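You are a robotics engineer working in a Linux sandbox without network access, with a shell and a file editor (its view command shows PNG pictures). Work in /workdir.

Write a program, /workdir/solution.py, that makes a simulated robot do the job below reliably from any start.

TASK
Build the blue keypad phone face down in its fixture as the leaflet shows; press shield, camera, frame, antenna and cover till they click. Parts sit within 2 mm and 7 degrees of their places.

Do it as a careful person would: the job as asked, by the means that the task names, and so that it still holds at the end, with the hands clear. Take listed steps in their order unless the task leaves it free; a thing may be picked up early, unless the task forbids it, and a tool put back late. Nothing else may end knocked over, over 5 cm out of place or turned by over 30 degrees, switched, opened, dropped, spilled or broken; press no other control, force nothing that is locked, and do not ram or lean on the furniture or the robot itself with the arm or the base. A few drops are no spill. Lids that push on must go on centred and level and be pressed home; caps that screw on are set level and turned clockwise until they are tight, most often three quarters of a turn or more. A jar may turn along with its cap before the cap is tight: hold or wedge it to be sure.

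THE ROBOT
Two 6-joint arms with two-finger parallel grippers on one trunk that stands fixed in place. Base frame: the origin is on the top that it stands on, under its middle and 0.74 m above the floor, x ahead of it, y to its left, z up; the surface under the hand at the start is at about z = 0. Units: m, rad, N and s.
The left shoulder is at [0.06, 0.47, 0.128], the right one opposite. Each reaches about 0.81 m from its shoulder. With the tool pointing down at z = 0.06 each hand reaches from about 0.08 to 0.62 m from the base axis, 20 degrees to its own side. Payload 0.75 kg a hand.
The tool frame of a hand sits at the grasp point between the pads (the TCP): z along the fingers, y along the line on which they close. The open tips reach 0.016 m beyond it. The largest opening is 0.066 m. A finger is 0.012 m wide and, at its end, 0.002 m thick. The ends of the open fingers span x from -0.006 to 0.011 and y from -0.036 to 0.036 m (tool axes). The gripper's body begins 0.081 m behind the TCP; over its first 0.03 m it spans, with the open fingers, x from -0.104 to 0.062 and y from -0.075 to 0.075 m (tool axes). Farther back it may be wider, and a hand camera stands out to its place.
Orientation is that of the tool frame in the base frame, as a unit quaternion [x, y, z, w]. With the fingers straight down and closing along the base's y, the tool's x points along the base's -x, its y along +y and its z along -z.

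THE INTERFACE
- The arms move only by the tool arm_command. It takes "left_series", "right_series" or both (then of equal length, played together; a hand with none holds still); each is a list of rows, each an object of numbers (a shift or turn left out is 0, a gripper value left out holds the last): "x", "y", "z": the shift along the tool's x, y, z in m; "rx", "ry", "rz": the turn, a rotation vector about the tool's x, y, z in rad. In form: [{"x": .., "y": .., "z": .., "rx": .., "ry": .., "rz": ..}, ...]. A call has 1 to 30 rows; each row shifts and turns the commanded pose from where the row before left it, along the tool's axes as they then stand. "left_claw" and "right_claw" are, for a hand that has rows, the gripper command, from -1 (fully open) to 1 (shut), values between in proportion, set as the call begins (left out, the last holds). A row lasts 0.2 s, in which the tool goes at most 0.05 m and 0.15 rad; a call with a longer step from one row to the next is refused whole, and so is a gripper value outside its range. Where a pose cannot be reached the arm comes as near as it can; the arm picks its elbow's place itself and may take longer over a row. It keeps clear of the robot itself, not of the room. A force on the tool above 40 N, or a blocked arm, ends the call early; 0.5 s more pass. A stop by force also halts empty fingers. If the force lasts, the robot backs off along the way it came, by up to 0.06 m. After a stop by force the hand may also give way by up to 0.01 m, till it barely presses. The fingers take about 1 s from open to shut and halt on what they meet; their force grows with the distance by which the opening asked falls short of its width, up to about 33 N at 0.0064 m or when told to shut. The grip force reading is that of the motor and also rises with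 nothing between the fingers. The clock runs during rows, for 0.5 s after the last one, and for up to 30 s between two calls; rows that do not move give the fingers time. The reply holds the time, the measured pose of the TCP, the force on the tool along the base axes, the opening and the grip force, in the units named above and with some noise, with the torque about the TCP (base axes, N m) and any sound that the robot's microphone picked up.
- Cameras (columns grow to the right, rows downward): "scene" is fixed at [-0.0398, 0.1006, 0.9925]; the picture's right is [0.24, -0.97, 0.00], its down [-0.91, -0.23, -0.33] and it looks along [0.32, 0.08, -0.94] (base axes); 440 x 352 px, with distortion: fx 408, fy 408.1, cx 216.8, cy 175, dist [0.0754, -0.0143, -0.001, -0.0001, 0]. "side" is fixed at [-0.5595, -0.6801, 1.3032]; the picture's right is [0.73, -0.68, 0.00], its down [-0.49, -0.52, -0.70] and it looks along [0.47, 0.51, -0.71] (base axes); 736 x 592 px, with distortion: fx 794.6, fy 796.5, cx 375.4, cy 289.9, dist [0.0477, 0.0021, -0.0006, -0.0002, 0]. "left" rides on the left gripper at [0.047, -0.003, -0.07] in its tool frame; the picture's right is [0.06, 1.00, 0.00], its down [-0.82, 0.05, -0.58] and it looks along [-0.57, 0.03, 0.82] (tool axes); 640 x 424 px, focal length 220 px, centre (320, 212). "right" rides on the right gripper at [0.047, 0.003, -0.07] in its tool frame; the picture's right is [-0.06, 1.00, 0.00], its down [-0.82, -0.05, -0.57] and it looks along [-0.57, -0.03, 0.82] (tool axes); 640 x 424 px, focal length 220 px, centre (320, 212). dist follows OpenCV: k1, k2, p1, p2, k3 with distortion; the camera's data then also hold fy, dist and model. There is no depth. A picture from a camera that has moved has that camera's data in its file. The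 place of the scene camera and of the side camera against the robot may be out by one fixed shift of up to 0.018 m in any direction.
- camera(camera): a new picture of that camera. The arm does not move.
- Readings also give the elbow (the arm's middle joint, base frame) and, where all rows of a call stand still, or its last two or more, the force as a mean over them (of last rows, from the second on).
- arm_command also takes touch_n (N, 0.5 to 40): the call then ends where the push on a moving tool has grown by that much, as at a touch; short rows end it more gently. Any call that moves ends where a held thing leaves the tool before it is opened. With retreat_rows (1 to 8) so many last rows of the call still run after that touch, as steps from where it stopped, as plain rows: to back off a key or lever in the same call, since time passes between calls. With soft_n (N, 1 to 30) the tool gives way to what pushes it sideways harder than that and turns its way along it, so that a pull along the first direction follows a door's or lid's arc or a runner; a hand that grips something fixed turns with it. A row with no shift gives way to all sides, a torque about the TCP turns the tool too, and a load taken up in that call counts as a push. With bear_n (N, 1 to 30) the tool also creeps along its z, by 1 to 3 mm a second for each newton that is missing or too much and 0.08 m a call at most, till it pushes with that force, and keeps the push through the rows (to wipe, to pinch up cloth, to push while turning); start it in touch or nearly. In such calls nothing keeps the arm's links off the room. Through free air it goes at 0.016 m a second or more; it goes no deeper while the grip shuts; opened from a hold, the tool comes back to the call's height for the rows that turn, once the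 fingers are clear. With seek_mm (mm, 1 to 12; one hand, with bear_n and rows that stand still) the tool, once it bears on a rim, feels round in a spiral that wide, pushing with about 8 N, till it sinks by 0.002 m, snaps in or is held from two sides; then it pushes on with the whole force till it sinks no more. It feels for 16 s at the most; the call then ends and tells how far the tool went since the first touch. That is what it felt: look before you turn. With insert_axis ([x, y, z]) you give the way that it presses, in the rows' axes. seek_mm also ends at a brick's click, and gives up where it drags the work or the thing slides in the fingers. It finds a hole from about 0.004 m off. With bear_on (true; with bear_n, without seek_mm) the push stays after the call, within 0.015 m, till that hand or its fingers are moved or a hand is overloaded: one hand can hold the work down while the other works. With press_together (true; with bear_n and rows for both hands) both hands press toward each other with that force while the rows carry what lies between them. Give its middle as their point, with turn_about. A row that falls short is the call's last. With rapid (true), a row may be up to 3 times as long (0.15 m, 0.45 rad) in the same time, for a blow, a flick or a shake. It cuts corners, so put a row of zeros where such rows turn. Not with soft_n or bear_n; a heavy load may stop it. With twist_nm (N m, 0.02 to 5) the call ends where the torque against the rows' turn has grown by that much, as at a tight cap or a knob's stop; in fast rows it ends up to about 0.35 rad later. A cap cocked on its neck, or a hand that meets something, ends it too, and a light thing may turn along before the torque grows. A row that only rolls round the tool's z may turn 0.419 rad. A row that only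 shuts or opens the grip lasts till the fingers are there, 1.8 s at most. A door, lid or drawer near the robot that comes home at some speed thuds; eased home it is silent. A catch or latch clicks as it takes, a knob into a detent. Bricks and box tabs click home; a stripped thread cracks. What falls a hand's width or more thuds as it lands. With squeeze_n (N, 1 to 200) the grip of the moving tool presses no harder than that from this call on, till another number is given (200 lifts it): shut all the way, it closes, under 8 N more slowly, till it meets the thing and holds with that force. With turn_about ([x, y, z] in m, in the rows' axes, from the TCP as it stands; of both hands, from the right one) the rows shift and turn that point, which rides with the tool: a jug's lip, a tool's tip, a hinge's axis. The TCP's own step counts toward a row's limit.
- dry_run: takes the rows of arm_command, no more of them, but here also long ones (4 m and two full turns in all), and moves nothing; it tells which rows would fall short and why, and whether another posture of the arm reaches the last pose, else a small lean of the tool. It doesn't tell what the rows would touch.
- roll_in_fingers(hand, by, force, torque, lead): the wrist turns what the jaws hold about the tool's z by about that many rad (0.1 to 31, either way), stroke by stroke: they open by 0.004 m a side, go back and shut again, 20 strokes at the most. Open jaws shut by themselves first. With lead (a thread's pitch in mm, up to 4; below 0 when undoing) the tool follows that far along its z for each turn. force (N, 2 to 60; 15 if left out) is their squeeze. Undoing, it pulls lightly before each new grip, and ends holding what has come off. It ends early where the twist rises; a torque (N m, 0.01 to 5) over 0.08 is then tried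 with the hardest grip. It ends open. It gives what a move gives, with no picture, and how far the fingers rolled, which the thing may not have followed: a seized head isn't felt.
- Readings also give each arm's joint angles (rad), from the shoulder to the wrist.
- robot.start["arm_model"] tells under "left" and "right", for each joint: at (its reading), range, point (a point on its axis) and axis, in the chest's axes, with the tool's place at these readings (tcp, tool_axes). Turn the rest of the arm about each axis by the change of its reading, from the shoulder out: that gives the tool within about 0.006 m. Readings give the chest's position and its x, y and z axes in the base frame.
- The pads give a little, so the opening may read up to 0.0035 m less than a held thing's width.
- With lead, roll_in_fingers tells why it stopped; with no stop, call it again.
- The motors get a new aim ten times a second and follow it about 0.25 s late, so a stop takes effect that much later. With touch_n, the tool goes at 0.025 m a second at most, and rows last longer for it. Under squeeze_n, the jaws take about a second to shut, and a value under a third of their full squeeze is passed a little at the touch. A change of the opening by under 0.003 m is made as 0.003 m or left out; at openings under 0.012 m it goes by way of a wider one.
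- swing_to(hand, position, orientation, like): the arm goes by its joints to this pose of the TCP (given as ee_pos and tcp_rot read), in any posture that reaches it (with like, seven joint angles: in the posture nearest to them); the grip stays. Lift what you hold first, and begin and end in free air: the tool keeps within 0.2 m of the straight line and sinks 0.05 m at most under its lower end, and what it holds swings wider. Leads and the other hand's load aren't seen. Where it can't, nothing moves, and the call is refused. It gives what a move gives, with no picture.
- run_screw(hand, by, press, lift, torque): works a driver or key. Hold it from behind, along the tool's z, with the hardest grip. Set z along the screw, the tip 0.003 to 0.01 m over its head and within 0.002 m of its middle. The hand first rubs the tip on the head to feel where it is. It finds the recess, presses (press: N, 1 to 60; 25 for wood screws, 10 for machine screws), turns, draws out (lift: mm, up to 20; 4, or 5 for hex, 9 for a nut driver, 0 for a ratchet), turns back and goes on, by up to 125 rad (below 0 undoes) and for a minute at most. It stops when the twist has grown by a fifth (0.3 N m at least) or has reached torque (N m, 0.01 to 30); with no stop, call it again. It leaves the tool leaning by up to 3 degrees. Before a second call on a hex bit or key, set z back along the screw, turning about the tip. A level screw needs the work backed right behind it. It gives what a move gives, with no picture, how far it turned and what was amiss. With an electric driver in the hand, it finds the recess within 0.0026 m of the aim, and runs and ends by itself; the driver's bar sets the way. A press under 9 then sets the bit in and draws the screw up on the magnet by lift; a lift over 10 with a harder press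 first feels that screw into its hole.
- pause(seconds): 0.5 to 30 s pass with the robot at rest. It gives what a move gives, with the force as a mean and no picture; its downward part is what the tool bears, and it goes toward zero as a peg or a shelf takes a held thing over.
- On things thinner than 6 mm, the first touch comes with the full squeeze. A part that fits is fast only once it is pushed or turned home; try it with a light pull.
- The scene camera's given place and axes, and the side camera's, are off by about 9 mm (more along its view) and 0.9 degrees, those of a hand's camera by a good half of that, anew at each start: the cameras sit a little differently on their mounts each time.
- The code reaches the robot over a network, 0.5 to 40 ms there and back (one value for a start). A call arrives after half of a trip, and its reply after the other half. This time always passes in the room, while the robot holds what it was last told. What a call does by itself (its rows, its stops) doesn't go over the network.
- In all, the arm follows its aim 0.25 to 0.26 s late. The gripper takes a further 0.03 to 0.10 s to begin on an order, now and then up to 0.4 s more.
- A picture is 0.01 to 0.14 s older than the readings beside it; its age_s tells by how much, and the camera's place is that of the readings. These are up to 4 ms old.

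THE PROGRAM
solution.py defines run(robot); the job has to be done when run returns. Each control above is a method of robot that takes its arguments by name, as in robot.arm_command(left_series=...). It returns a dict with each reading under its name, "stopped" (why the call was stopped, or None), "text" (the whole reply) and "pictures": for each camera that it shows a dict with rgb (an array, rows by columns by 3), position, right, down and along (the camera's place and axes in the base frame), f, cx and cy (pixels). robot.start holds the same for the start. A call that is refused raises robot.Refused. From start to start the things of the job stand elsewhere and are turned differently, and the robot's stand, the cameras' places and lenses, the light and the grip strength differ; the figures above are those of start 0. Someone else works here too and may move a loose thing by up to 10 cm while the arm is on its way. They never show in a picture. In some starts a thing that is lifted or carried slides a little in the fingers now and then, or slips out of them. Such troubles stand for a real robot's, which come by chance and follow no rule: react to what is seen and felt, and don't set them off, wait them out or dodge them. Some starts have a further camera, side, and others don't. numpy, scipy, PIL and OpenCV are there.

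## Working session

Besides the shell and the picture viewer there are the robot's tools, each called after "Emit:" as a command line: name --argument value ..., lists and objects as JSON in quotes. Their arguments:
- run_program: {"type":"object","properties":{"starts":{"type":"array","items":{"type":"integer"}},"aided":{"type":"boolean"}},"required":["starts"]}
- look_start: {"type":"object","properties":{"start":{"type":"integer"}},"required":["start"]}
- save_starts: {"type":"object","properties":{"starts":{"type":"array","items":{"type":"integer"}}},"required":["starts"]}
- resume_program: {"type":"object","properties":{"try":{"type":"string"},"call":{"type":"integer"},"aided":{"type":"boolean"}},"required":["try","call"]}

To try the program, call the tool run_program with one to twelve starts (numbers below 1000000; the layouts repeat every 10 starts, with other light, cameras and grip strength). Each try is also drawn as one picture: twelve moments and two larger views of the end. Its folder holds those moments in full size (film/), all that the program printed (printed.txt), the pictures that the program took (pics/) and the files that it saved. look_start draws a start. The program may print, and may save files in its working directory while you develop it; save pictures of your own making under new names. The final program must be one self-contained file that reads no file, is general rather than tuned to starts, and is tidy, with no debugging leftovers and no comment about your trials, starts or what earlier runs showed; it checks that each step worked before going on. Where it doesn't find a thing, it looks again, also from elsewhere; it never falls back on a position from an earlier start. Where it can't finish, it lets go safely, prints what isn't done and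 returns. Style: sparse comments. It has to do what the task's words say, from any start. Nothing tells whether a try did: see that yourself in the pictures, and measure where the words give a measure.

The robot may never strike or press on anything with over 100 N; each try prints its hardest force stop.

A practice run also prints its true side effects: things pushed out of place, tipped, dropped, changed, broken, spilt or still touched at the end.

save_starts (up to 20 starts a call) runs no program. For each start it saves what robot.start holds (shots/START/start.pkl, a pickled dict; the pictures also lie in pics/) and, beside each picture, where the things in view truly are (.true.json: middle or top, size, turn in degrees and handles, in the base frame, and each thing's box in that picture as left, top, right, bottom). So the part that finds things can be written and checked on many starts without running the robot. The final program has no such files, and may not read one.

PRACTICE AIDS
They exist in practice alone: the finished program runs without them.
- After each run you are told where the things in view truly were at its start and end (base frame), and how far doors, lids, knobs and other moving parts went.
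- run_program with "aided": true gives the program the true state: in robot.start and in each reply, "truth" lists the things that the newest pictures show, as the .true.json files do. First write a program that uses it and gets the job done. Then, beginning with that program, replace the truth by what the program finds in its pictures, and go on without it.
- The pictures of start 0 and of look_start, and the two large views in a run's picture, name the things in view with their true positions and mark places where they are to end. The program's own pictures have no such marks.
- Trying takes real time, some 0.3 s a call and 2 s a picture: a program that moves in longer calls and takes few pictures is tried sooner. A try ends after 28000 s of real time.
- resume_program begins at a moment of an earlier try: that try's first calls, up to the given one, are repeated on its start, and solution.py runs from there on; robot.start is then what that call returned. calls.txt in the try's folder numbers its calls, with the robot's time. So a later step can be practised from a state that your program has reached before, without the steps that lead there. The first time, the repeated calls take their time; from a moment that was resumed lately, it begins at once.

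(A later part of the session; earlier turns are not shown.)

```bash
cd /workdir; cat src/c_shapes.py src/d_models.py
```

```text
# ---------------------------------------------------------------- shapes

def rect(x, y, w, h, r=0.0):
    n = 1 if r == 0 else 3 if r < 1.6 else 7
    points = []
    for k, (sx, sy) in enumerate([(1, 1), (-1, 1), (-1, -1), (1, -1)]):
        for a in np.linspace(k * np.pi / 2, (k + 1) * np.pi / 2, n):
            points.append((x + sx * (w / 2 - r) + r * np.cos(a), y + sy * (h / 2 - r) + r * np.sin(a)))
    return np.array(points)


def disc(x, y, d):
    a = np.linspace(0, 2 * np.pi, 24 if d > 5 else 12, endpoint=False)
    return np.c_[x + d / 2 * np.cos(a), y + d / 2 * np.sin(a)]


def prism(outline, z0, z1, colour, holes=(), side=0.5, shiny=False):
    side = np.multiply(colour, side) if np.isscalar(side) else side
    return [([np.asarray(outline, float)] + [h[::-1] for h in holes], z0, z1, tuple(map(float, colour)),
             tuple(map(float, side)), shiny)]


def paint(outline, z, colour, shiny=False):
    return prism(outline, z + 0.01, z + 0.01, colour, shiny=shiny)


class Shape:
    """Upright prisms, cut into layers that are painted from the lowest up."""

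    def __init__(self, prisms, ground=None):
        self.ground, self.layers, corners, following, n = ground, [], [], [], 0
        for loops, z0, z1, top, side, shiny in prisms:
            ends = np.cumsum([0] + [len(l) for l in loops])
            xy = np.vstack(loops)
            step = np.concatenate([np.roll(np.arange(a, b), -1) for a, b in zip(ends, ends[1:])])
            cuts = np.linspace(z0, z1, 1 + max(1, int(np.ceil((z1 - z0) / 2.6))))
            for lo, hi in zip(cuts, cuts[1:]):
                corners.append(np.c_[xy, np.full(len(xy), lo), np.full(len(xy), hi)])
                following.append(step + n)
                self.layers.append((hi, n + ends, top if hi == z1 else None, side if hi > lo else None, shiny))
                n += len(xy)
        corners = np.vstack(corners)
        self.low, self.high, self.next = corners[:, :3], corners[:, [0, 1, 3]], np.concatenate(following)
        edge = self.low[self.next] - self.low
        self.outward = np.c_[edge[:, 1], -edge[:, 0], np.zeros(n)]
        self.half, self.top = np.abs(self.low[:, :2]).max(0), self.high[:, 2].max()
        self.radius = norm(self.low[:, :2], axis=1).max()


# ---------------------------------------------------------------- the kit

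BOARD, BLUE, STEEL, GOLD = (200, 185, 155), (52, 70, 112), (170, 160, 150), (215, 165, 80)
MAT, PLATE = (60, 120, 135), (150, 140, 135)
GREY, BLACK, WHITE, ORANGE = (80, 79, 80), (30, 28, 28), (225, 215, 200), (215, 110, 45)
CASE = rect(0, 0, 134, 56, 7)
CAVITY = rect(0, 0, 130.8, 52.8, 5.4)


def brackets(x, y, w, h, long_x, long_y, thick, z0, z1, colour, side=1.0, inset=0.0):
    out = []
    for sx in (-1, 1):
        for sy in (-1, 1):
            out += prism(rect(x + sx * (w - long_x) / 2, y + sy * (h + thick + inset) / 2, long_x, thick - inset), z0, z1, colour, side=side)
            out += prism(rect(x + sx * (w + thick + inset) / 2, y + sy * (h - long_y) / 2, thick - inset, long_y), z0, z1, colour, side=side)
    return out


def fixture_model():
    out = prism(rect(0, 0, 182, 90.8, 6), -6, 0, PLATE, shiny=True) + paint([(89.9, 0), (77, 11), (77, -11)], 0, (190, 60, 50))
    out += brackets(0, 0, 134.8, 56.8, 22, 22, 5.9, 0, 2.45, np.multiply(ORANGE, 0.8), 0.7)
    out += brackets(0, 0, 134.8, 56.8, 22, 22, 5.9, 2.45, 4.9, ORANGE, 0.75, 1.7)
    for x in (-83, 83):
        for y in (-37.1, 37.1):
            out += prism(disc(x, y, 7.7), 0, 0.8, (185, 175, 165), shiny=True)
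    return out


def shell_model():
    dark = np.multiply(BLUE, 0.4)
    out = prism(CASE, 0, 1.5, np.multiply(BLUE, 0.7), [rect(-26, 0, 51, 41)], 0.7) + prism(CASE, 1.5, 7.1, BLUE, [CAVITY])
    out += paint(rect(30, 0, 40, 32), 1.5, (95, 100, 95))
    for x, pin in ((-59.5, 16.5), (58, -16.5)):
        out += prism(disc(x, pin, 5.6), 1.5, 5.6, BLUE) + prism(disc(x, -pin, 5.6), 1.5, 5.6, BLUE)
        out += prism(disc(x, pin, 2.6), 5.6, 8.9, np.multiply(BLUE, 0.8))
    for x, w, h, long_x, long_y in ((30, 44.7, 36.7, 7, 7), (58.9, 8.7, 16.7, 4.35, 3), (-59.8, 7.7, 12.7, 3.85, 3)):
        out += brackets(x, 0, w, h, long_x, long_y, 1.1, 1.5, 2.7, dark)
    return out


def main_board_model():
    out = prism(rect(0, 0, 126, 44, 3), 0, 1, (45, 110, 60), [disc(58, -16.5, 3.5), disc(-59.5, 16.5, 3.5)])
    for x, w, h, top in ((-38, 17, 20, 3), (-17, 17, 20, 3), (-59.6, 6, 8, 3.7)):
        out += prism(rect(x, 0, w, h), 1, top, STEEL)
    out += prism(rect(13, 3, 10.5, 10.5), 1, 2.3, (70, 62, 62)) + prism(rect(22, -6, 6, 8), 1, 2.3, (70, 62, 62))
    return out + brackets(16, 0, 27.6, 31.6, 6, 6, 0.8, 1, 3.3, STEEL, 0.6) + brackets(49, 0, 13, 13, 4, 4, 0.8, 1, 3.7, BLACK, 0.6)


def inner_frame_model():
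    dark = np.multiply(GREY, 0.6)
    out = prism(CASE, 0, 5.6, GREY, [CAVITY]) + prism(CASE, 5.6, 6.8, GREY, [rect(49, 0, 13.8, 13.8)])
    out += prism(CASE, 6.8, 8.5, GREY, [CAVITY]) + paint(rect(-17, 0, 52, 30, 1), 6.8, WHITE)
    for x, y, w, h, long_x, long_y, top in ((-17, 0, 60.7, 40.7, 9, 9, 9.5), (-56.5, 0, 11.6, 42.6, 5.8, 4, 9.1),
                                            (58, 16, 8.7, 12.7, 4.35, 3, 8.5)):
        out += brackets(x, y, w, h, long_x, long_y, 0.9, 6.8, top, dark)
    for y, d in ((-12.5, 20.8), (14, 12.8)):
        out += prism(disc(29, y, d + 1.6), 6.8, 9.4, dark, [disc(29, y, d)], 1)
    for y in (-4, 0, 4):
        out += prism(rect(14.1, y, 1.6, 2.4), 6.8, 9.8, GOLD)
    return out


def cover_model():
    out = prism(CASE, 0, 8.8, BLUE) + prism(rect(0, 0, 133, 55, 6.5), 8.8, 9.4, BLUE, side=1)
    out += paint(disc(49, 0, 12), 9.4, WHITE) + paint(disc(49, 0, 8.7), 9.41, BLACK)
    for k in range(-2, 3):
        out += paint(rect(29 + 3 * k, -12.5, 1.2, 14 - 2 * abs(k)), 9.4, (55, 55, 60))
    return out


def display_model():
    out = prism(rect(0, 0, 44, 36, 1), 0, 4, (175, 170, 165), side=0.75, shiny=True)
    out += paint(rect(-16.7, 0, 8.6, 22), 4, (225, 140, 35)) + paint(rect(3, 0, 23.4, 13.8), 4, WHITE, True)
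    return out + paint(rect(2.7, 0.6, 16.8, 6.6), 4.01, (125, 118, 105))


def key_sheet_model():
    out = prism(rect(0, 0, 55, 45, 2), 1.8, 5.5, WHITE, side=0.7, shiny=True) + paint(disc(19.7, 0, 10.9), 5.5, (115, 112, 112))
    for x in -19.95 + 9.56 * np.arange(4):
        for y in (-12.45, 0, 12.45):
            out += paint(disc(x, y, 6.8), 5.5, (150, 145, 142))
    return out


def padded_model(w, h, colour):
    out = prism(rect(0, 0, w, h, 1.4), 0, 3.8, colour, side=0.7, shiny=True)
    return out + paint(rect(0, h / 4, 1.8, 1.8), 3.8, GOLD) + paint(rect(0, -h / 4, 1.8, 1.8), 3.8, GOLD)


def shield_model():
    out = prism(rect(0, 0, 26, 30, 0.8), 0, 3, (165, 155, 145), side=0.7, shiny=True)
    return out + [dot for x in (-8, 0, 8) for y in (-10, 0, 10) for dot in paint(disc(x, y, 1.3), 3, BLACK)]


def camera_model():
    out = prism(rect(0, 0, 12, 12, 0.8), 0, 6.7, (42, 40, 42), side=0.85) + prism(disc(0, 0, 7.6), 6.7, 10.3, (76, 73, 73), side=0.45)
    return out + paint(disc(0, 0, 4.7), 10.3, (48, 58, 115))


def torch_model():
    return prism(rect(0, 0, 8, 12, 1), 0, 6, WHITE, side=0.65, shiny=True) + paint(disc(0, 0, 5), 6, (230, 195, 60))


def motor_model():
    return prism(disc(0, 0, 12), 0, 5.1, (170, 160, 150), side=0.9, shiny=True) + paint(disc(0, 0, 9), 5.1, (55, 95, 150))


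def ringer_model():
    out = prism(disc(0, 0, 20), 0, 5.8, (55, 52, 52), side=0.7) + paint(disc(0, 0, 17), 5.8, (130, 128, 128))
    return out + paint(disc(0, 0, 8), 5.81, (175, 168, 158), True)


def battery_model():
    return prism(rect(0, 0, 60, 40, 1.4), 0, 7, WHITE, side=0.6) + paint(rect(27.6, 0, 4.75, 39.6), 7, (70, 65, 62))


def antenna_model():
    out, turns = prism(rect(0, 0, 11, 42, 1.7), 0, 5.8, (165, 45, 35), side=0.6), (18.2, 8.1, 0, -8.1, -18.2)
    for y in turns:
        out += paint(rect(0, y, 7.4, 1.4), 5.8, GOLD)
    for x, a, b in zip((3, -3, 3, -3), turns, turns[1:]):
        out += paint(rect(x, (a + b) / 2, 1.4, a - b), 5.8, GOLD)
    return out


def shifted(prisms, x, y, z, yaw):
    T = frame(x, y, z, yaw)
    return [([loop @ T[:2, :2].T + (x, y) for loop in loops], z0 + z, z1 + z, *rest) for loops, z0, z1, *rest in prisms]


@dataclass
class Kind:
    name: str
    model: list
    board: str          # the board that it comes on
    stored: tuple       # x, y, z and turn on that board
    stand: tuple        # size of the block under it there
    holder: str
    seat: tuple         # x, y, z in the holder
    guides: float       # how far the seat's guides rise above the part's foot
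    grips: list         # x, height and turn of the fingertips on the part, and their lowest z in the holder
    turns: int = 1      # in how many turns it looks the same; 0 if round
    press: tuple = ()   # the points to press on till it clicks
    hides: tuple = ()


KIT = [
    Kind('front shell', shell_model(), 'large', (0, -126, 7, 2), None, 'fixture', (0, 0, 0), 5,
         [(0, 2.5, 0, 0), (20, 2.5, 0, 0), (35, 2.5, 0, 0)]),
    Kind('display', display_model(), 'small', (-52, -102, 7, 3), (31.7, 23.5), 'front shell', (30, 0, 1.5), 2.2, [(0, 1.2, 0, 1.8)]),
    Kind('key sheet', key_sheet_model(), 'small', (40, -102, 7, -3), (41, 30.5), 'front shell', (-26, 0, -0.2), 2,
         [(0, 2.6, 90, 3.7), (0, 3.2, 0, 7.6)]),
    Kind('microphone', padded_model(7, 12, (65, 135, 65)), 'small', (-22, -34, 7, 0), (5.9, 8.8), 'front shell',
         (-59.8, 0, 1.5), 2.2, [(2.2, 1.8, 0, 5.5)], 2),
    Kind('earpiece', padded_model(8, 16, (60, 57, 58)), 'small', (-66, -34, 7, 0), (6.7, 10.8), 'front shell',
         (58.9, 0, 1.5), 2.2, [(-2.2, 1.8, 0, 5.5)], 2),
    Kind('main board', main_board_model(), 'large', (0, -42, 7, -2), None, 'front shell', (0, 0, 5.6), 3.5, [(8.5, -1.2, 0, 7.2)],
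         hides=('display', 'key sheet', 'microphone', 'earpiece')),
    Kind('shield', shield_model(), 'small', (28, -34, 7, 4), (17.6, 19.6), 'main board', (16, 0, 1.1), 2.5, [(0, 0.9, 0, 1)], 2,
         [(0, 0, 3)]),
    Kind('camera', camera_model(), 'small', (76, -34, 7, 0), (10, 10), 'main board', (49, 0, 1.1), 2.8, [(0, 3, 0, 3.7)], 4,
         [(0, 0, 10.3)]),
    Kind('inner frame', inner_frame_model(), 'large', (0, 42, 0, 1), None, 'front shell', (0, 0, 6.3), 5, [(0, 2.8, 0, 0)], 1,
         [(0, 0, 6.8), (-40, 0, 6.8), (36, 2, 6.8)], ('main board', 'shield')),
    Kind('torch', torch_model(), 'small', (44, 26, 7, 0), (7, 9), 'inner frame', (58, 16, 6.8), 2.5, [(0, 2.5, 0, 8.5)], 2),
    Kind('motor', motor_model(), 'small', (-6, 26, 7, 0), (8, 8), 'inner frame', (29, 14, 6.8), 2.7, [(0, 2.4, 0, 9.4)], 0),
    Kind('ringer', ringer_model(), 'small', (-62, 26, 7, 0), (12.8, 12.8), 'inner frame', (29, -12.5, 6.8), 2.7, [(0, 2.6, 0, 9.4)], 0),
    Kind('battery', battery_model(), 'small', (26, 96, 7, 3), (43, 27.5), 'inner frame', (-17, 0, 6.8), 2.8, [(0, 2.2, 0, 6.8)]),
    Kind('antenna', antenna_model(), 'small', (-62, 96, 7, -3), (9, 31), 'inner frame', (-56.5, 0, 6.8), 2.5, [(0, 2.5, 0, 9.1)], 2,
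         [(0, 0, 5.8)]),
    Kind('back cover', cover_model(), 'large', (0, 126, 0, -1), None, 'inner frame', (0, 0, 7.2), 6, [(0, 3, 0, 0)], 1,
         [(0, 0, 9.4), (-40, 0, 9.4), (36, 0, 9.4)]),
]


def stands_model(board):
    return [block for kind in KIT if kind.board == board and kind.stand
            for block in prism(rect(*kind.stored[:2], *kind.stand), 0, 7, np.multiply(BOARD, 0.87), side=0.3)]


def stocked_model(board):
    return [layer for kind in KIT if kind.board == board for layer in shifted(kind.model, *kind.stored)]
```

```bash
cd /workdir; cat src/e_vision.py; cat z_dev.py x1.py x3.py
```

```text
# ---------------------------------------------------------------- vision

FINGER = np.array([(14.9, 14.5, -15), (8.5, 1.35, 15.8), (8.5, 0, 15.8), (-1.45, 0, 15.8), (-16.2, 4.1, -25)])
SLACK = DEGREES * (0.08, 0.08, 0.08, 0.04, 0.04, 0.04)


class Picture:
    def __init__(self, shot, arm):
        self.rgb, self.arm, self.opening = shot['rgb'].astype(np.float32), arm, arm.opening
        self.f, self.centre = shot['f'], np.array([shot['cx'] - 0.5, shot['cy'] - 0.5])
        self.size = np.array(self.rgb.shape[1::-1])
        self.reading = camera_pose(shot) @ inv(arm.mount)

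    def seen_pose(self, body):
        return inv(self.arm.camera.pose()) @ body.pose()

    def project(self, points):
        return points[..., :2] / np.maximum(points[..., 2:], 5) * self.f + self.centre

    def rays(self, pixels):
        return np.c_[(pixels - self.centre) / self.f, np.ones(len(pixels))]

    def finger_corners(self):
        return [(FINGER + (0, self.opening / 2, 0)) * (1, side, 1) for side in (-1, 1)]

    def fingers(self, fine=1):
        mask = np.zeros(self.size[::-1] * fine, np.uint8)
        for corners, border in zip(self.finger_corners(), (-9, self.size[0] + 9)):
            line = self.project(moved(self.seen_pose(self.arm.tool), corners))
            line = np.vstack([(border, line[0, 1] - 8), line, 4 * line[-1] - 3 * line[-2], (border, 900)])
            cv2.fillPoly(mask, [np.int32(((line + 0.5) * fine - 0.5) * 16)], 1, shift=4)
        return mask

    def redness(self, body, point):
        self.arm.assume(self.reading)
        u, v = self.project(moved(self.seen_pose(body), point))
        red, green, blue = cv2.getRectSubPix(self.rgb, (3, 3), (u, v)).mean((0, 1)) + 10
        return red / (green + blue)

    def shows(self, body):
        points = moved(self.seen_pose(body), body.shape.high)
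        pixels = self.project(points)
        return ((points[:, 2] > 30) & (pixels > 0).all(1) & (pixels < self.size).all(1)).any() and points[:, 2].min() > 10


def camera_pose(shot):
    T = frame(*np.multiply(shot['position'], 1000))
    T[:3, :3] = Rotation.from_matrix(np.c_[shot['right'], shot['down'], shot['along']]).as_matrix()
    return T


def render(picture, bodies, fine=4):
    """Colours of the bodies as the picture should show them, and which layer owns each pixel."""
    jobs, spread = [], []
    for body in bodies:
        shape, T, level = body.shape, picture.seen_pose(body), body.pose()[2, 3]
        low, high = picture.project(moved(T, shape.low)), picture.project(moved(T, shape.high))
        quads = np.stack([low, low[shape.next], high[shape.next], high], 1)
        facing = ((inv(T)[:3, 3] - shape.low) * shape.outward).sum(1) > 0
        spread += [low, high]
        jobs += [(level + layer[0], body, layer, quads, facing) for layer in shape.layers]
    spread = np.vstack(spread)
    corner = np.clip(spread.min(0) - 8, 0, picture.size - 16).astype(int)
    w, h = np.clip(spread.max(0) + 8, corner + 16, picture.size).astype(int) - corner
    canvas = np.empty((h * fine, w * fine, 3), np.uint8)
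    cv2.rectangle(canvas, (0, 0), (w * fine, h * fine), BOARD, -1)
    for body in bodies:
        if body.shape.ground:
            apron = np.c_[rect(0, 0, *(2 * body.shape.half + 14)), np.full(4, body.shape.low[0, 2])]
            apron = picture.project(moved(picture.seen_pose(body), apron)) - corner
            cv2.fillPoly(canvas, [np.int32(apron * fine)], body.shape.ground)
    owner = np.zeros((h, w), np.uint16)
    jobs.sort(key=lambda job: job[0])
    for k, (_, body, (z, ends, top, side, _), quads, facing) in enumerate(jobs, 1):
        mine = quads[ends[0]:ends[-1]] - corner
        faces = []
        if side and facing[ends[0]:ends[-1]].any():
            faces.append((mine[facing[ends[0]:ends[-1]]], side))
        if top:
            faces.append((np.split(mine[:, 3], ends[1:-1] - ends[0]), top))
        for loops, colour in faces:
            cv2.fillPoly(canvas, [np.int32(((loop + 0.5) * fine - 0.5) * 16) for loop in loops], colour, shift=4)
            cv2.fillPoly(owner, [np.int32(loop * 16) for loop in loops], k, shift=4)
    colours = cv2.resize(canvas, (w, h), interpolation=cv2.INTER_AREA).astype(np.float32)
    return colours, owner, corner, np.array([(0, 0, 1)] + [(bodies.index(j[1]), j[2][0], j[2][4]) for j in jobs])


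def slopes(image, pixels, normals, taps):
    along = normals[:, ::-1] * [-1, 1]
    total = 0
    for side in (-1, 0, 1):
        grid = np.float32(pixels[:, None] + side * along[:, None] + taps[:, None] * normals[:, None])
        total = total + cv2.remap(image, grid[..., 0], grid[..., 1], cv2.INTER_CUBIC, borderMode=cv2.BORDER_REPLICATE)
    return (total[:, 2:] - total[:, :-2]) / 3


def edge_offsets(picture, colours, corner, pixels, normals, shiny, reach, blur):
    """For each drawn edge, the three likeliest offsets to the picture's edge, and how well each matches."""
    image = picture.rgb if blur < 1 else cv2.GaussianBlur(picture.rgb, (0, 0), np.sqrt(blur ** 2 - 0.4))
    step = 0.5 if blur < 1 else 1.0
    half, shifts = int(round(3 * max(blur, 0.8) / step)), int(reach / step)
    model = slopes(colours, pixels - corner, normals, step * np.arange(-half - 1, half + 2))
    real = slopes(image, pixels, normals, step * np.arange(-half - shifts - 1, half + shifts + 2))
    window = np.hanning(2 * half + 5)[2:-2].astype(np.float32)
    product, energy = (np.lib.stride_tricks.sliding_window_view(a, 2 * half + 1, axis=1) for a in (real, (real ** 2).sum(2)))
    product, energy = np.einsum('nsct,ntc->ns', product, model * window[:, None]), energy @ window
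    size = np.sqrt((model ** 2).sum(2) @ window + 1e-6)[:, None]
    score = product / size / np.sqrt(energy + (0.06 * size) ** 2 + 150)
    score[shiny] = np.maximum(score[shiny], -0.9 * score[shiny])
    a, b, c = score[:, :-2], score[:, 1:-1], score[:, 2:]
    peaks = np.where((b > a) & (b >= c), np.maximum(b, 0), 0)
    best = np.argsort(-peaks, axis=1)[:, :3]
    a, b, c, quality = (np.take_along_axis(x, best, 1) for x in (a, b, c, peaks))
    return step * (best + 1 - shifts + np.clip(0.5 * (a - c) / np.minimum(a - 2 * b + c, -1e-6), -1, 1)), quality


def body_edges(picture, bodies, blur):
    colours, owner, corner, layers = render(picture, bodies)
    colours = cv2.GaussianBlur(colours, (0, 0), blur)
    gx, gy = (cv2.Sobel(colours, -1, *d, scale=1 / 8) for d in ((1, 0), (0, 1)))
    xx, yy, xy = (cv2.transform(a * b, np.ones((1, 3))) for a, b in ((gx, gx), (gy, gy), (gx, gy)))
    strength = np.sqrt(xx + yy)
    h, w = owner.shape
    free = cv2.dilate(picture.fingers(), np.ones((7, 7), np.uint8))[corner[1]:corner[1] + h, corner[0]:corner[0] + w] == 0
    cells = (strength * free)[2:2 + (h - 4) // 3 * 3, 2:2 + (w - 4) // 3 * 3]
    cells = cells.reshape(len(cells) // 3, 3, -1, 3).transpose(0, 2, 1, 3).reshape(len(cells) // 3, -1, 9)
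    row, col = np.nonzero(cells.max(2) > 8 / blur)
    best = cells[row, col].argmax(1)
    v, u = 2 + 3 * row + best // 3, 2 + 3 * col + best % 3
    angle = 0.5 * np.arctan2(2 * xy[v, u], xx[v, u] - yy[v, u])
    du, dv = np.rint(np.cos(angle)).astype(int), np.rint(np.sin(angle)).astype(int)
    front = cv2.dilate(owner, np.ones((3, 3), np.uint8))[v, u]
    keep = (strength[v, u] >= np.maximum(strength[v + dv, u + du], strength[v - dv, u - du])) & (front > 0)
    u, v, angle, (which, height, _) = u[keep], v[keep], angle[keep], layers[front[keep]].T
    shiny = cv2.dilate(np.uint8(layers[:, 2])[owner], np.ones((3, 3), np.uint8))[v, u] > 0
    pixels, which = np.c_[u, v] + corner * 1.0, which.astype(int)
    rays, T = picture.rays(pixels), np.array([picture.seen_pose(body) for body in bodies])[which]
    depth = (height + (T[:, :3, 2] * T[:, :3, 3]).sum(1)) / (rays * T[:, :3, 2]).sum(1)
    return colours, corner, pixels, np.c_[np.cos(angle), np.sin(angle)], shiny, which, rays * depth[:, None]


def finger_edges(picture, bodies, blur):
    cover = cv2.resize(np.float32(picture.fingers(4)), tuple(picture.size), interpolation=cv2.INTER_AREA)
    colours = cv2.GaussianBlur(np.dstack([170 - 140 * cover] * 3), (0, 0), blur)
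    points, normals = [], []
    for corners in picture.finger_corners():
        corners = moved(picture.seen_pose(bodies[0]), corners)
        for a, b, shares in ((1, 0, (0.03, 0.8, 30)), (1, 2, (0.5, 0.5, 1)), (2, 3, (0.15, 0.85, 5)), (3, 4, (0.05, 0.8, 30))):
            along = np.diff(picture.project(corners[[a, b]]), axis=0)[0]
            points += [corners[a] + share * (corners[b] - corners[a]) for share in np.linspace(*shares)]
            normals += [along[::-1] * (1, -1) / norm(along)] * shares[2]
    points, nothing = np.array(points), np.zeros(len(points), int)
    return colours, np.zeros(2), picture.project(points), np.array(normals), nothing > 0, nothing, points


def fit(picture, bodies, reaches=(4, 2.5), edges=body_edges):
    """Updates the filter so that the bodies' edges lie on the picture's; notes on each body how well it matches."""
    camera = picture.arm.camera
    world, done = camera.world, 0
    picture.arm.assume(picture.reading)
    for reach in reaches:
        blur = 0.65 if reach <= 5 else reach / 7
        colours, corner, pixels, normals, shiny, which, points = edges(picture, bodies, blur)
        for body in bodies:
            body.match, body.seen = 0.0, 0
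        if len(pixels) < 6:
            world.shift(np.zeros(len(world.P)) - done)
            return None
        offsets, quality = edge_offsets(picture, colours, corner, pixels, normals, shiny, reach, blur)
        pull = np.c_[normals, -(normals * points[:, :2] / points[:, 2:]).sum(1)] * picture.f / points[:, 2:]
        J, slack = np.zeros((len(pixels), 6 * len(bodies))), []
        for k, body in enumerate(bodies):
            back, mine = inv(picture.seen_pose(body)), which == k
            local = pull[mine] @ back[:3, :3].T
            J[mine, 6 * k:6 * k + 6] = np.c_[local, np.cross(moved(back, points[mine]), local)]
            share = 0.12 / (body.shape.radius if body.shape else 30)
            slack += [np.eye(3) * 0.07 ** 2 + np.outer(back[:3, 3], back[:3, 3]) * share ** 2, np.diag(np.square([2, 2, 1])) * share ** 2]
        G = np.vstack([body.against(camera) for body in bodies])
        S = G @ world.P @ G.T + block_diag(*slack) + (G[:, camera.slot] * SLACK ** 2) @ G[:, camera.slot].T
        already = J @ G @ (np.zeros(len(world.P)) + done)
        change = np.zeros(len(pixels))
        for spread in np.geomspace(reach / 1.6, 0.6 * blur + 0.1, 10):
            belief = quality ** 4 * np.exp(-0.5 * ((offsets - change[:, None]) / spread) ** 2)
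            sure = belief.sum(1)
            aim = (belief * offsets).sum(1) / (sure + 1e-12)
            weighted = J.T * (sure / (sure + 0.15) / (spread + 0.5) ** 2)
            A = weighted @ J
            mix = inv(np.eye(len(A)) + A @ S)
            push = mix @ (weighted @ (aim + already))
            change = J @ (S @ push) - already
        step = world.P @ (G.T @ push)
        world.shift(step - done)
        done = step
        agree = (quality * (np.abs(offsets - change[:, None]) < 0.9)).max(1)
        for k in np.unique(which):
            bodies[k].match, bodies[k].seen = agree[which == k].mean(), (which == k).sum()
    P = world.P - world.P @ G.T @ mix @ A @ G @ world.P
    world.P = (P + P.T) / 2
    return dict(pixels=pixels, normals=normals, J=J, S=S, weight=sure / (sure + 0.15), residual=aim - change, agree=agree, which=which)


def contours(rgb, blur=1.1):
    """Colour gradients, scaled so that shade and contrast matter little."""
    smooth = cv2.GaussianBlur(np.log(np.maximum(rgb, 0) + 12), (0, 0), blur)
    gx, gy = (cv2.Sobel(smooth, -1, *d, scale=blur / 8) for d in ((1, 0), (0, 1)))
    size = np.sqrt((gx * gx + gy * gy).sum(2, keepdims=True) + 0.05 ** 2)
    return gx / size, gy / size


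def plan_of(shape, yaw, scale):
    half = int(np.abs(moved(frame(yaw=yaw), shape.low)[:, :2]).max() * scale) + 5
    plan = np.full((8 * half + 4, 8 * half + 4, 3), shape.ground or BOARD, np.uint8)
    corners = (moved(frame(yaw=yaw), shape.high)[:, :2] * scale + half + 0.5) * 4 - 0.5
    for _, ends, top, _, _ in sorted(shape.layers, key=lambda layer: layer[0]):
        if top:
            cv2.fillPoly(plan, np.split(np.int32(corners[ends[0]:ends[-1]] * 16), ends[1:-1] - ends[0]), top, shift=4)
    return cv2.resize(plan, (2 * half + 1,) * 2, interpolation=cv2.INTER_AREA).astype(np.float32)


def candidates(picture, pose, shape, span, turn, count=3):
    """Likely poses of a shape that lies in the plane of the given pose, within span and turn of it, best first."""
    picture.arm.assume(picture.reading)
    T = inv(picture.arm.camera.pose()) @ pose
    scale = float(np.clip(22 / shape.radius, 0.3 if span > 60 else 0.55, 1.6))
    half = int((span + shape.radius) * scale) + 6
    x, y = np.meshgrid(*[np.arange(-half, half + 1) / scale] * 2)
    grid = np.float32(picture.project(moved(T, np.stack([x, y, np.full_like(x, 0.7 * shape.top)], -1))))
    shrink = max(picture.f / norm(T[:3, 3]) / scale, 1)
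    view = cv2.remap(cv2.GaussianBlur(picture.rgb, (0, 0), 0.4 * shrink), grid, None, cv2.INTER_LINEAR,
                     borderMode=cv2.BORDER_REPLICATE)
    shown = cv2.remap(1 - picture.fingers(), grid, None, cv2.INTER_NEAREST)
    shown = cv2.erode(shown, np.ones((3, 3), np.uint8)).astype(np.float32)
    seen = [g * shown[..., None] for g in contours(view)]
    found, steps = [], int(turn / np.degrees(2.2 / scale / shape.radius) + 0.7)
    for yaw in np.linspace(-turn, turn, 2 * steps + 1) if steps else [0]:
        model = contours(plan_of(shape, yaw, scale))
        weight = sum((g * g).sum(2) for g in model)
        score = sum(cv2.matchTemplate(a, b, cv2.TM_CCORR) for a, b in zip(seen, model))
        score /= cv2.matchTemplate(shown, weight, cv2.TM_CCORR) + 0.25 * weight.sum()
        middle = len(score) // 2
        peaks = (score == cv2.dilate(score, np.ones((7, 7), np.uint8))) & (score > 0.6 * score.max())
        for v, u in zip(*np.nonzero(peaks)):
            if np.hypot(u - middle, v - middle) <= span * scale:
                found.append((score[v, u], (u - middle) / scale, (v - middle) / scale, yaw))
    kept = []
    for c in sorted(found, reverse=True):
        if all(np.hypot(c[1] - k[1], c[2] - k[2]) > 4 / scale or abs(c[3] - k[3]) > 20 for k in kept):
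            kept.append(c)
        if len(kept) == count:
            break
    return [(score, pose @ frame(x, y, 0, yaw)) for score, x, y, yaw in kept]


class Limb:
    """An arm's place in the filter: its base, joints, tool and camera."""

    def __init__(self, world, name, start):
        self.name, self.side = name, 1 if name == 'left' else -1
        self.note(start)
        self.mount = inv(self.reading) @ camera_pose(start['pictures'][name])
        self.base = Body(world, None, np.eye(4), (2, 2, 2, 0.3, 0.3, 0.3))
        self.linkage = Linkage(world, self.base, self.side)
        self.wrist = Body(world, self.linkage, np.eye(4), (1, 1, 1, 0.3, 0.3, 0.3))
        self.tool = Body(world, self.wrist, np.eye(4), (0.35, 0.35, 0.35, 0.15, 0.15, 0.15))
        self.camera = Body(world, self.tool, self.mount, (4, 4, 4, 0.6, 0.6, 0.6))
        self.linkage.readings, self.assumed = inverse(self.side, self.reading), self.reading

    def note(self, reply):
        self.reading = frame(*np.multiply(reply[self.name + '_ee_pos'], 1000))
        self.reading[:3, :3] = Rotation.from_quat(reply[self.name + '_tcp_rot']).as_matrix()
        self.opening = reply[self.name + '_gripper_width'] * 1000

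    def assume(self, reading):
        if reading is not self.assumed:
            step = untwist(inv(self.assumed) @ reading)
            self.tool.fade(np.exp(-(norm(step[:3]) + 150 * norm(step[3:])) / 150))
            self.linkage.readings, self.assumed = inverse(self.side, reading), reading




# ======== dev only
import pickle, os, time
np.set_printoptions(precision=2, suppress=True, linewidth=200)
TN={'front shell':'front shell','display':'display module','key sheet':'key sheet','microphone':'microphone','earpiece':'earpiece','main board':'green main board','shield':'shield can','camera':'camera module','inner frame':'inner frame','torch':'torch lamp','motor':'vibration motor','ringer':'ringer speaker','battery':'white battery','antenna':'antenna block','back cover':'back cover'}
LOG=open('dev.txt','w') if not os.environ.get('NOLOG') else None
POSES=open('poses.pkl','wb')
def say(*a):
    print(*a,file=LOG,flush=True)
class Recorder:
    def __init__(s,robot,replay=()):
        s.robot=robot;s.Refused=robot.Refused;s.f=open('calls.pkl','wb');s.n=0;s.t=0;s.replay=iter(replay);s.truth={}
        first=next(s.replay,None);s.start=first if first else robot.start;pickle.dump(s.start,s.f)
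    def __getattr__(s,name):
        def call(**k):
            old=next(s.replay,None)
            if old: assert old[0]==name,(s.n,old[0],name);r=old[2]
            else: r=getattr(s.robot,name)(**k)
            s.n+=1;s.t=r.get('time',s.t);s.last=r
            small=dict(r)
            if 'pictures' in r: small['pictures']={c:dict(p,rgb=cv2.imencode('.png',p['rgb'])[1]) for c,p in r['pictures'].items()}
            pickle.dump((name,k,small),s.f);s.f.flush()
            for t in r.get('truth') or []: s.truth[t['name']]=t
            extra=[l for l in r['text'].splitlines() if not l.startswith(('left_','right_','time','chest','picture','left joints','right joints','stops so far'))] if name!='camera' else []
            if r.get('stopped') or extra: say('  !',s.n,r.get('stopped'),extra)
            return r
        return call
def recorded(path,upto):
    with open(path,'rb') as f:
        yield pickle.load(f)
        for i in range(upto):
            try: n,k,r=pickle.load(f)
            except EOFError: return
            if 'pictures' in r: r['pictures']={c:dict(p,rgb=cv2.imdecode(p['rgb'],1)) for c,p in r['pictures'].items()}
            yield n,k,r
def sketch(pic,bodies,s=2):
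    im=cv2.resize(np.uint8(255*(pic.rgb/255)**.7),None,fx=s,fy=s,interpolation=cv2.INTER_CUBIC)
    big=Picture.__new__(Picture);big.__dict__=dict(pic.__dict__);big.f=pic.f*s;big.centre=(pic.centre+.5)*s-.5;big.size=pic.size*s
    hid=pic.fingers(s)
    if bodies:
        col,own,c,_=render(big,bodies,1)
        e=(np.abs(col[1:,1:]-col[:-1,1:]).sum(2)+np.abs(col[1:,1:]-col[1:,:-1]).sum(2))>12
        v,u=np.nonzero(e);v=v+c[1];u=u+c[0];k=(hid[v,u]==0)&((u+v)%3==0);im[v[k],u[k]]=(255,0,255)
    v,u=np.nonzero(hid-cv2.erode(hid,np.ones((3,3),np.uint8)));k=(u+v)%5==0;im[v[k],u[k]]=(0,255,255)
    return im
def wrap(cls,name,after=None,before=None):
    old=getattr(cls,name)
    def new(self,*a,**k):
        if before: before(self,*a,**k)
        r=old(self,*a,**k)
        if after: after(self,r,*a,**k)
        return r
    setattr(cls,name,new)
def label(job,b): return b.kind.name[:6] if hasattr(b,'kind') else 'fixt' if b is job.fixture else 'stands'
def note(job,pic,final=True):
    R=job.left.robot;pic.arm.assume(pic.reading);bs=job.in_view(pic);os.makedirs('ov',exist_ok=True)
    cv2.imwrite('ov/%04d.jpg'%pic.n,sketch(pic,bs)[:,:,::-1],[cv2.IMWRITE_JPEG_QUALITY,85])
    pickle.dump((pic.n,pic.arm.name,pic.arm.camera.pose(),pic.arm.tool.pose(),pic.opening,{**{n:p.pose() for n,p in job.parts.items()},'fixture':job.fixture.pose(),**{n:p.pose() for n,p in job.boards.items()}},[b.kind.name if hasattr(b,'kind') else 'fixture' if b is job.fixture else 'small' for b in bs]),POSES);POSES.flush()
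    if not final: return
    say('  look',pic.n,pic.arm.name[0],' '.join('%s %.2f/%d'%(label(job,b),b.match,b.seen) for b in bs if b.seen>5))
    p=getattr(job,'now',None)
    if p is not None:
        t=R.truth.get(TN[p.kind.name]);P=p.pose()
        say('      tips->part',six(inv(pic.arm.tips())@P),'seat->part',six(inv(job.seat_of(p)[0].pose()@job.seat_of(p)[1])@P),'open %.1f'%pic.opening,'F',pic.arm.force,
            *(('true',np.r_[t['centre'][:2],t['foot_top_z'][0]]*1000-P[:3,3],t['yaw'],t['tilt']) if t else ()))
Job.quiet=0
def hush(name,after):
    old=getattr(Job,name)
    def new(job,*a,**k):
        job.quiet+=1
        try: r=old(job,*a,**k)
        finally: job.quiet-=1
        if not job.quiet: after(job,r,*a)
        return r
    setattr(Job,name,new)
def notes(job,r,pics,*a):
    for p in pics: note(job,p,p is pics[-1])
hush('update',lambda j,r,pic,*a:note(j,pic));hush('agree',notes);hush('follow',notes)
def truth_of(job,p):
    t=job.left.robot.truth.get(TN[p.kind.name]);return (np.round(np.r_[t['centre'][:2],t['foot_top_z'][0]]*1000),t['yaw'],t['tilt']) if t else None
hush('sightings',lambda j,r,p,pic,*a:(note(j,pic,False),say('  sightings',pic.n,' '.join('%.2f(%.0f %.0f %.0f %.0f)'%(s,*T[:3,3],heading(T)) for s,T,_ in sorted(r,key=lambda x:-x[0])[:4]),'true',truth_of(j,p))))
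hush('suppose',lambda *a:0)
wrap(Job,'confirm',lambda j,r,p,*a:say('# confirm',r,'%.2f'%p.match,np.round(p.pose()[:3,3],1),'%.0f lean %.0f'%(heading(p.pose()),lean(p.pose())),'true',*(truth_of(j,p) or ())))
wrap(Job,'seated',lambda j,r,p:r or say('# not seated'))
wrap(Mishap,'__init__',lambda m,r,*a:say('#',*a))
wrap(Arm,'picture',lambda a,r:setattr(r,'n',a.robot.n))
def after_settle(arm,r,goal,*a,**k): say('  settle',arm.robot.n,r,arm.robot.n-arm.n0,six(inv(goal)@arm.tips()),'F',arm.force,'sag',arm.sag*1000)
def after_go(arm,r,*goals,**k): say('  go',arm.robot.n,'t=%.0f'%arm.robot.t,r,goals[-1][:3,3],six(inv(goals[-1])@arm.tips()))
def after_cal(job,r,arm,*a,**k): say('calibrated',arm.name,arm.linkage.state*1000,six(inv(arm.mount)@arm.camera.state),six(arm.wrist.state),six(arm.base.state),'doubt',arm.camera.doubt(arm.tool),'fingers',arm.tool.match)
def after_disc(job,r,pic,body,*a): say('discover',job.left.robot.n,r,six(body.pose()));note(job,pic)
def step(name):
    def f(job,*a,**k):
        if name=='install': job.now=a[0]
        say(name.upper(),job.left.robot.n,'t=%.0f'%job.left.robot.t,[x.name for x in a if isinstance(x,Arm)]+[job.now.kind.name])
    return f
wrap(Job,'calibrate',after_cal);wrap(Job,'discover',after_disc)
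wrap(Arm,'push',lambda a,r,f:say('  push',a.robot.n,f,r,'F',a.force,'tips',a.tips()[:3,3]))
wrap(Arm,'settle',after_settle,lambda a,*x,**k:setattr(a,'n0',a.robot.n));wrap(Arm,'go',after_go)
def after_grip(a,r,o): say('  grip',a.robot.n,o,'->%.1f'%a.opening,a.robot.last[a.name+'_gripper_force'])
def before_grip(a,o):
    p=getattr(JOB[0],'now',None)
    if p is not None and o and p.parent is a.tool: say('  release',six(inv(JOB[0].seat_of(p)[0].pose()@JOB[0].seat_of(p)[1])@a.tips()@inv(inv(p.state)@TIP)),'F',a.force)
wrap(Arm,'grip',after_grip,before_grip)
JOB=[];wrap(Job,'__init__',lambda j,r,*a:JOB.insert(0,j))
for _n in('pick','place','seated','press','seek','nudge','install'):
    if hasattr(Job,_n): wrap(Job,_n,before=step(_n))
plain_run=run
def run(robot):
    plain_run(Recorder(robot));say('END',JOB[0].left.robot.n,'cpu %.0f'%time.process_time())
class Stop(BaseException): pass
def drag(arm,force,goal):
    T, screws = forward(arm.side, arm.aim)
    down = np.array([0, 0, -force])
    load = screws.T @ np.r_[down, np.cross((T @ TIP)[:3, 3], down)] / STIFFNESS
    path=[inverse(arm.side,P) for P in between(T,forward(arm.side,arm.joints_for(goal))[0],1.0,0.04)]
    r=arm.send(arm.rows_through(path,load)+[{}]*2)
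    say('  drag',arm.robot.n,r,six(inv(goal)@arm.tips()),'F',arm.force)
def look(job,part):
    holder,seat=job.seat_of(part);pics=job.side_views(part)
    part.put(holder,seat,np.zeros(6));part.loosen_by(2,2,1.5,*np.full(3,1+60/part.shape.radius))
    job.agree(pics,part,WIDE[:-1]);job.agree(pics,part,WIDE[-1:]);say('# distance',part.distance(holder.pose()@seat))
def nudge(job,part,force,more):
    arm=job.left;holder,seat=job.seat_of(part);point=(0,0,part.shape.top)
    over=lambda h:frame(*moved(part.pose(),point)+(0,0,h),heading(part.pose()))
    arm.grip(0);arm.travel(over(14));job.update(arm.picture());arm.settle(over(3.5),0.9,1.2);arm.go(over(0),step=1.5)
    arm.push(force)
    home=holder.pose()@seat;shift=(moved(home,point)-moved(part.pose(),point))*(1,1,0)
    goal=frame(*moved(home,point)+shift*more/norm(shift),heading(home))
    drag(arm,force,goal)
    arm.go(raised(goal,3),raised(goal,22),step=8)
def run(robot):
    t=robot.start['time'];run,upto=min((('020_start1',84,122),('020_start2',224,306),('020_start7',329,453)),key=lambda c:abs(c[2]-t))[:2]
    job=Job(Recorder(robot,recorded(f'/workdir/runs/{run}/calls.pkl',upto)))
    old=Job.seated
    def seated(job,part):
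        r=old(job,part)
        if job.left.robot.n>=upto: raise Stop(part)
        return r
    Job.seated=seated
    try:
        job.begin()
        for p in job.parts.values(): job.install(p)
    except Stop as s: part=s.args[0]
    say('RESUMED')
    for k in range(2):
        nudge(job,part,6,2.5);look(job,part)
```

```bash
cd /workdir; cat rp.py t41.py t42.py ds.py t37.py; cat sm.py lg.sh ovs.py; ls runs
```

```text
"offline replay: from rp import *; job=replay(run)"
import glob,os,sys
_d='/tmp/rp'+os.environ.get('RP','');os.makedirs(_d,exist_ok=True);os.chdir(_d);sys.path.insert(0,'/workdir')
exec(''.join(open(f).read() for f in sorted(glob.glob('/workdir/src/*.py')))+open('/workdir/z_dev.py').read())
from mont import mont
class End(BaseException): pass
class Dead:
    Refused=KeyError
    def __getattr__(s,n):
        def f(**k): raise End()
        return f
def calls(run,upto=10**6): return recorded(glob.glob(f'/workdir/runs/{run}/calls.pkl')[0],upto)
def replay(run,script,upto=10**6):
    job=Job(Recorder(Dead(),calls(run,upto)))
    try: script(job)
    except End: pass
    return job
from ds import *
run=sys.argv[1];a,b=int(sys.argv[2]),int(sys.argv[3]);D=looks(run);C=list(calls(run,b))
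def rd(r,n='left'):
    T=frame(*np.multiply(r[n+'_ee_pos'],1000));T[:3,:3]=Rotation.from_quat(r[n+'_tcp_rot']).as_matrix();return T
M=inv(rd(C[0]))@camera_pose(C[0]['pictures']['left'])
for i in range(a,b+1):
    n,k,r=C[i]
    T=rd(r) if n!='camera' else camera_pose(r['pictures']['left'])@inv(M)
    s=''
    if i in D: s='filter tips-reading %s  shell %s'%((D[i]['tool']@TIP)[:3,3]-(T@TIP)[:3,3],D[i]['poses']['front shell'][:3,3])
    print(i,n[:3],r.get('time'),(T@TIP)[:3,3],r.get('left_gripper_width'),s)
from rp import *
def st(t,a):
    if 112<a.robot.n<127: print(t,a.robot.n,'read',(a.reading@TIP)[:3,3],'tips',a.tips()[:3,3],'tool',six(a.tool.state),'shell',six(JOB[0].parts['front shell'].pose()))
wrap(Arm,'settle',lambda a,r,g,*x:(st('settle',a),112<a.robot.n<127 and print('   goal',six(g))))
wrap(Arm,'picture',lambda a,r:st('pic   ',a))
wrap(Job,'watch',lambda j,r,a:st('watch ',a))
def script(job):
    job.begin()
    for p in job.parts.values(): job.install(p)
replay('020_start4',script,127)
"recorded pictures with the filter's poses"
from rp import *
def looks(run):
    d={}
    with open(f'/workdir/runs/{run}/poses.pkl','rb') as f:
        while True:
            try: r=pickle.load(f)
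            except EOFError: break
            d[r[0]]=dict(n=r[0],arm=r[1],cam=r[2],tool=r[3],opening=r[4],poses=r[5],bodies=r[6])
    for i,c in enumerate(calls(run)):
        if i in d: d[i]['shot']=list(c[2]['pictures'].values())[0]
    return d
def top(L,pose,box,z,s=4,gamma=.6):
    x,y=np.meshgrid(np.arange(box[0],box[1],1/s),np.arange(box[3],box[2],-1/s))
    p=moved(inv(L['cam'])@pose,np.stack([x,y,np.full_like(x,z)],-1));sh=L['shot']
    g=np.float32(p[...,:2]/np.maximum(p[...,2:],5)*sh['f']+(sh['cx']-.5,sh['cy']-.5))
    im=cv2.remap(sh['rgb'],g,None,cv2.INTER_CUBIC);return np.uint8(255*(im/255)**gamma)
def grid(im,box,s,step=10,col=(255,0,0)):
    for x in range(int(np.ceil(box[0]/step))*step,int(box[1]),step):
        for y in range(int(np.ceil(box[2]/step))*step,int(box[3]),step):
            cv2.circle(im,(int((x-box[0])*s),int((box[3]-y)*s)),1 if x or y else 3,col,-1)
    return im
class Fake:
    def __init__(s,L,world):
        s.opening=L['opening'];s.mount=np.eye(4);s.name=L['arm']
        s.tool=Body(world,None,L['tool'],(.2,.2,.2,.05,.05,.05));s.camera=Body(world,s.tool,inv(L['tool'])@L['cam'],(.05,)*3+(.02,)*3)
    def assume(s,r): pass
def shapes():
    S={k.name:Shape(k.model) for k in KIT};S['fixture']=Shape(fixture_model(),MAT);S['small']=Shape(stands_model('small'));return S
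def scene(L,S,names=None):
    w=World();pic=Picture(L['shot'],Fake(L,w))
    B={n:Body(w,None,L['poses'][n].copy(),(.3,.3,.3,.3,.3,.5),S[n]) for n in names or L['bodies']}
    return w,pic,B
import pickle,numpy as np,cv2,sys,itertools
np.set_printoptions(precision=2,suppress=True,linewidth=200)
X=[x for x in pickle.load(open('ident.pkl','rb')) if x['dist']<230 and (x['pos'] and x['m']>0 or x['off']>0.5) and x['seen']>12]
Y=[]
for x in X:
    m=cv2.erode(np.uint8(x['own']>0),np.ones((3,3),np.uint8))>0;tot=m.sum();m&=x['free']
    if m.sum()<8 or m.sum()<.5*tot: continue
    x['I']=np.log(x['rgb'][m]+15)-(.03,0,-.03);x['M']=np.log(cv2.GaussianBlur(x['col'],(0,0),.65)[m]+15);Y.append(x)
def feat(x,g,k,lam):
    def f(A):
        G=A.mean(1,keepdims=True);C=A-G
        return np.c_[C-k*C.mean(0),g*(G-G.mean())]
    a,b=f(x['I']),f(x['M']);L=lam**2*len(a)
    return ((a*b).sum()+L)/np.sqrt(((a*a).sum()+L)*((b*b).sum()+L))
names=sorted({x['name'] for x in Y});res=[]
def ev(g,k,lam,show=0):
    mg=[]
    for n in names:
        p=np.array([(feat(x,g,k,lam),x['m']*x['seen']/(x['seen']+6)) for x in Y if x['name']==n and x['pos']]);q=np.array([(feat(x,g,k,lam),x['m']*x['seen']/(x['seen']+6)) for x in Y if x['name']==n and not x['pos']])
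        mg.append((np.percentile(p.prod(1),10),q.prod(1).max()))
        if show: print('%-10s'%n,'like',np.percentile(p[:,0],[0,15,50]),np.percentile(q[:,0],[50,90,100]),'prod',np.percentile(p.prod(1),[0,15,50]),np.percentile(q.prod(1),[50,90,100]))
    mg=np.array(mg);return np.sort(mg[:,0]-mg[:,1])[:4].mean(),mg[:,0].min(),mg[:,1].max()
for g,k,lam in itertools.product((0,.1,.2,.35),(0,.4,.6,.8),(.03,.06,.1)): res.append((ev(g,k,lam),g,k,lam))
res.sort(key=lambda r:-r[0][0])
for r in res[:6]: print(np.array(r[0]),r[1:])
ev(*res[0][1:],1)
import sys,re,glob
def vec(s): return [float(x) for x in s.split()]
def vs(l): return [vec(x) for x in re.findall(r'\[([^\]]*)\]',l)]
f=lambda v,n=3:' '.join('%.1f'%x for x in v[:n]).replace('-0.0','0').replace('0.0','0')
want=sys.argv[2] if len(sys.argv)>2 else ''
for d in sorted(glob.glob(f'/workdir/runs/{sys.argv[1]}*')):
    print('==',d.split('/')[-1],open(d+'/printed.txt').read().strip().splitlines()[-1:][0][:100] if open(d+'/printed.txt').read().strip() else '');steps=[];parts=[]
    for l in open(d+'/dev.txt'):
        w=l.split()
        if w and w[0].isupper() and w[0].isalpha(): steps.append([l,[]])
        elif steps: steps[-1][1].append(l)
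    for head,ls in steps:
        w=head.split();names=re.findall(r"'([^']*)'",head)
        if w[0]=='END': print(head.strip());continue
        part=names[-1]
        if w[0]=='INSTALL': parts.append([part[:6]+' '+w[1]]);continue
        looks=[]
        for a,b in zip(ls,ls[1:]):
            if a.startswith('  look') and 'tips->part' in b:
                m=re.search(re.escape(part[:6].strip())+r' +([\d.]+)/',a);looks.append((m.group(1) if m else '  -',vs(b)))
        tries='+'.join(l.split()[3]+('' if 'True' in l else '!') for l in ls if l.startswith('  settle'))
        o='%s%s %s m%s'%(w[0][:4],'r' if names[0]=='right' else '',tries,','.join(m[2:] for m,_ in looks))
        if looks and w[0]=='PICK': o+=' g['+f(looks[-1][1][0][:3:2])+']'
        if looks and w[0]=='PLACE':
            g0,g1=prev,looks[-1][1][0]
            if max(abs(a-b) for a,b in zip(g0[:3],g1[:3]))>.7 or max(abs(a-b) for a,b in zip(g0[3:5],g1[3:5]))>2: o+=' SLID['+f(g1,5)+']'
            for l in ls:
                if l.startswith('  release') and names[0]=='left': o+=' r['+f(vs(l)[0])+'] F%.0f'%vs(l)[1][2]
        if looks and w[0]=='SEATED': o+=' ['+f(looks[-1][1][1],6)+']'+(' T['+f(looks[-1][1][3])+']' if len(looks[-1][1])>3 else '')
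        if w[0]=='PRESS': o+=' '+' '.join(b.split()[2]+'N' for a,b in zip(ls,ls[1:]) if 'snap' in a)
        if w[0]=='SEEK': o='SEEK@'+w[1]+' '+' '.join(l.split()[2] for l in ls if l.startswith('  sight') and len(l.split())>3)
        if looks: prev=looks[-1][1][0]
        o+=''.join(' !!'+l[4:60].strip() for l in ls if l.startswith('  ! ') and not re.search('snap|stops so far[^,]*, the hardest at \d+ N.\]|every row|fall short|left the tool',l))
        o+=''.join(' ##'+re.sub(' +',' ',l[2:130].strip()) for l in ls if l.startswith('# '))
        parts[-1].append(o)
    for p in parts:
        s=' | '.join(p)
        if re.search(want,s): print(s)
#!/bin/sh
# lg.sh run from-call to-call
awk -v a=$2 -v b=$3 '{ if ($2 ~ /^[0-9]+$/) n=$2; if (n>=a && n<=b) print }' /workdir/runs/$1/dev.txt | grep -v 'stops so far: [0-9]*, the hardest at [0-9]* N.\]$' | sed 's/  */ /g; s/\[ /[/g' | cut -c1-${4:-170}
import sys,cv2,glob,pickle,numpy as np
from mont import mont
# ovs.py name cols x0,y0,x1,y1 scale raw(0/1) run:call ...
name,cols,box,s,raw=sys.argv[1],int(sys.argv[2]),list(map(int,sys.argv[3].split(','))),float(sys.argv[4]),int(sys.argv[5])
def shot(run,n):
    with open(f'/workdir/runs/{run}/calls.pkl','rb') as f:
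        for i in range(n+1): c=pickle.load(f)
    p=list(c[2]['pictures'].values())[0];return cv2.imdecode(p['rgb'],1)
ims=[]
for a in sys.argv[6:]:
    run,n=a.split(':');n=int(n);x0,y0,x1,y1=box
    if raw: ims.append(cv2.resize(np.uint8(255*(shot(run,n)/255)**.7)[y0:y1,x0:x1],None,fx=s,fy=s,interpolation=cv2.INTER_CUBIC))
    if raw<2: ims.append(cv2.resize(cv2.imread(f'/workdir/runs/{run}/ov/{n:04d}.jpg')[2*y0:2*y1,2*x0:2*x1,::-1].copy(),None,fx=s/2,fy=s/2,interpolation=cv2.INTER_CUBIC))
mont(ims,cols,name)
002_start0
003_start0
004_start0
005_start1
006_start16
006_start4
006_start7
007_start2
007_start3
008_start0
008_start16
008_start2
009_start16
009_start2
010_start0
011_start0
011_start2
012_start2
013_start2
014_start0
014_start2
014_start7
015_start0
015_start7
016_start0
016_start7
017_start2
017_start3
017_start5
017_start7
018_start5
018_start7
019_start5
020_start1
020_start2
020_start3
020_start4
020_start6
020_start7
021_start1
022_start2
023_start7
```

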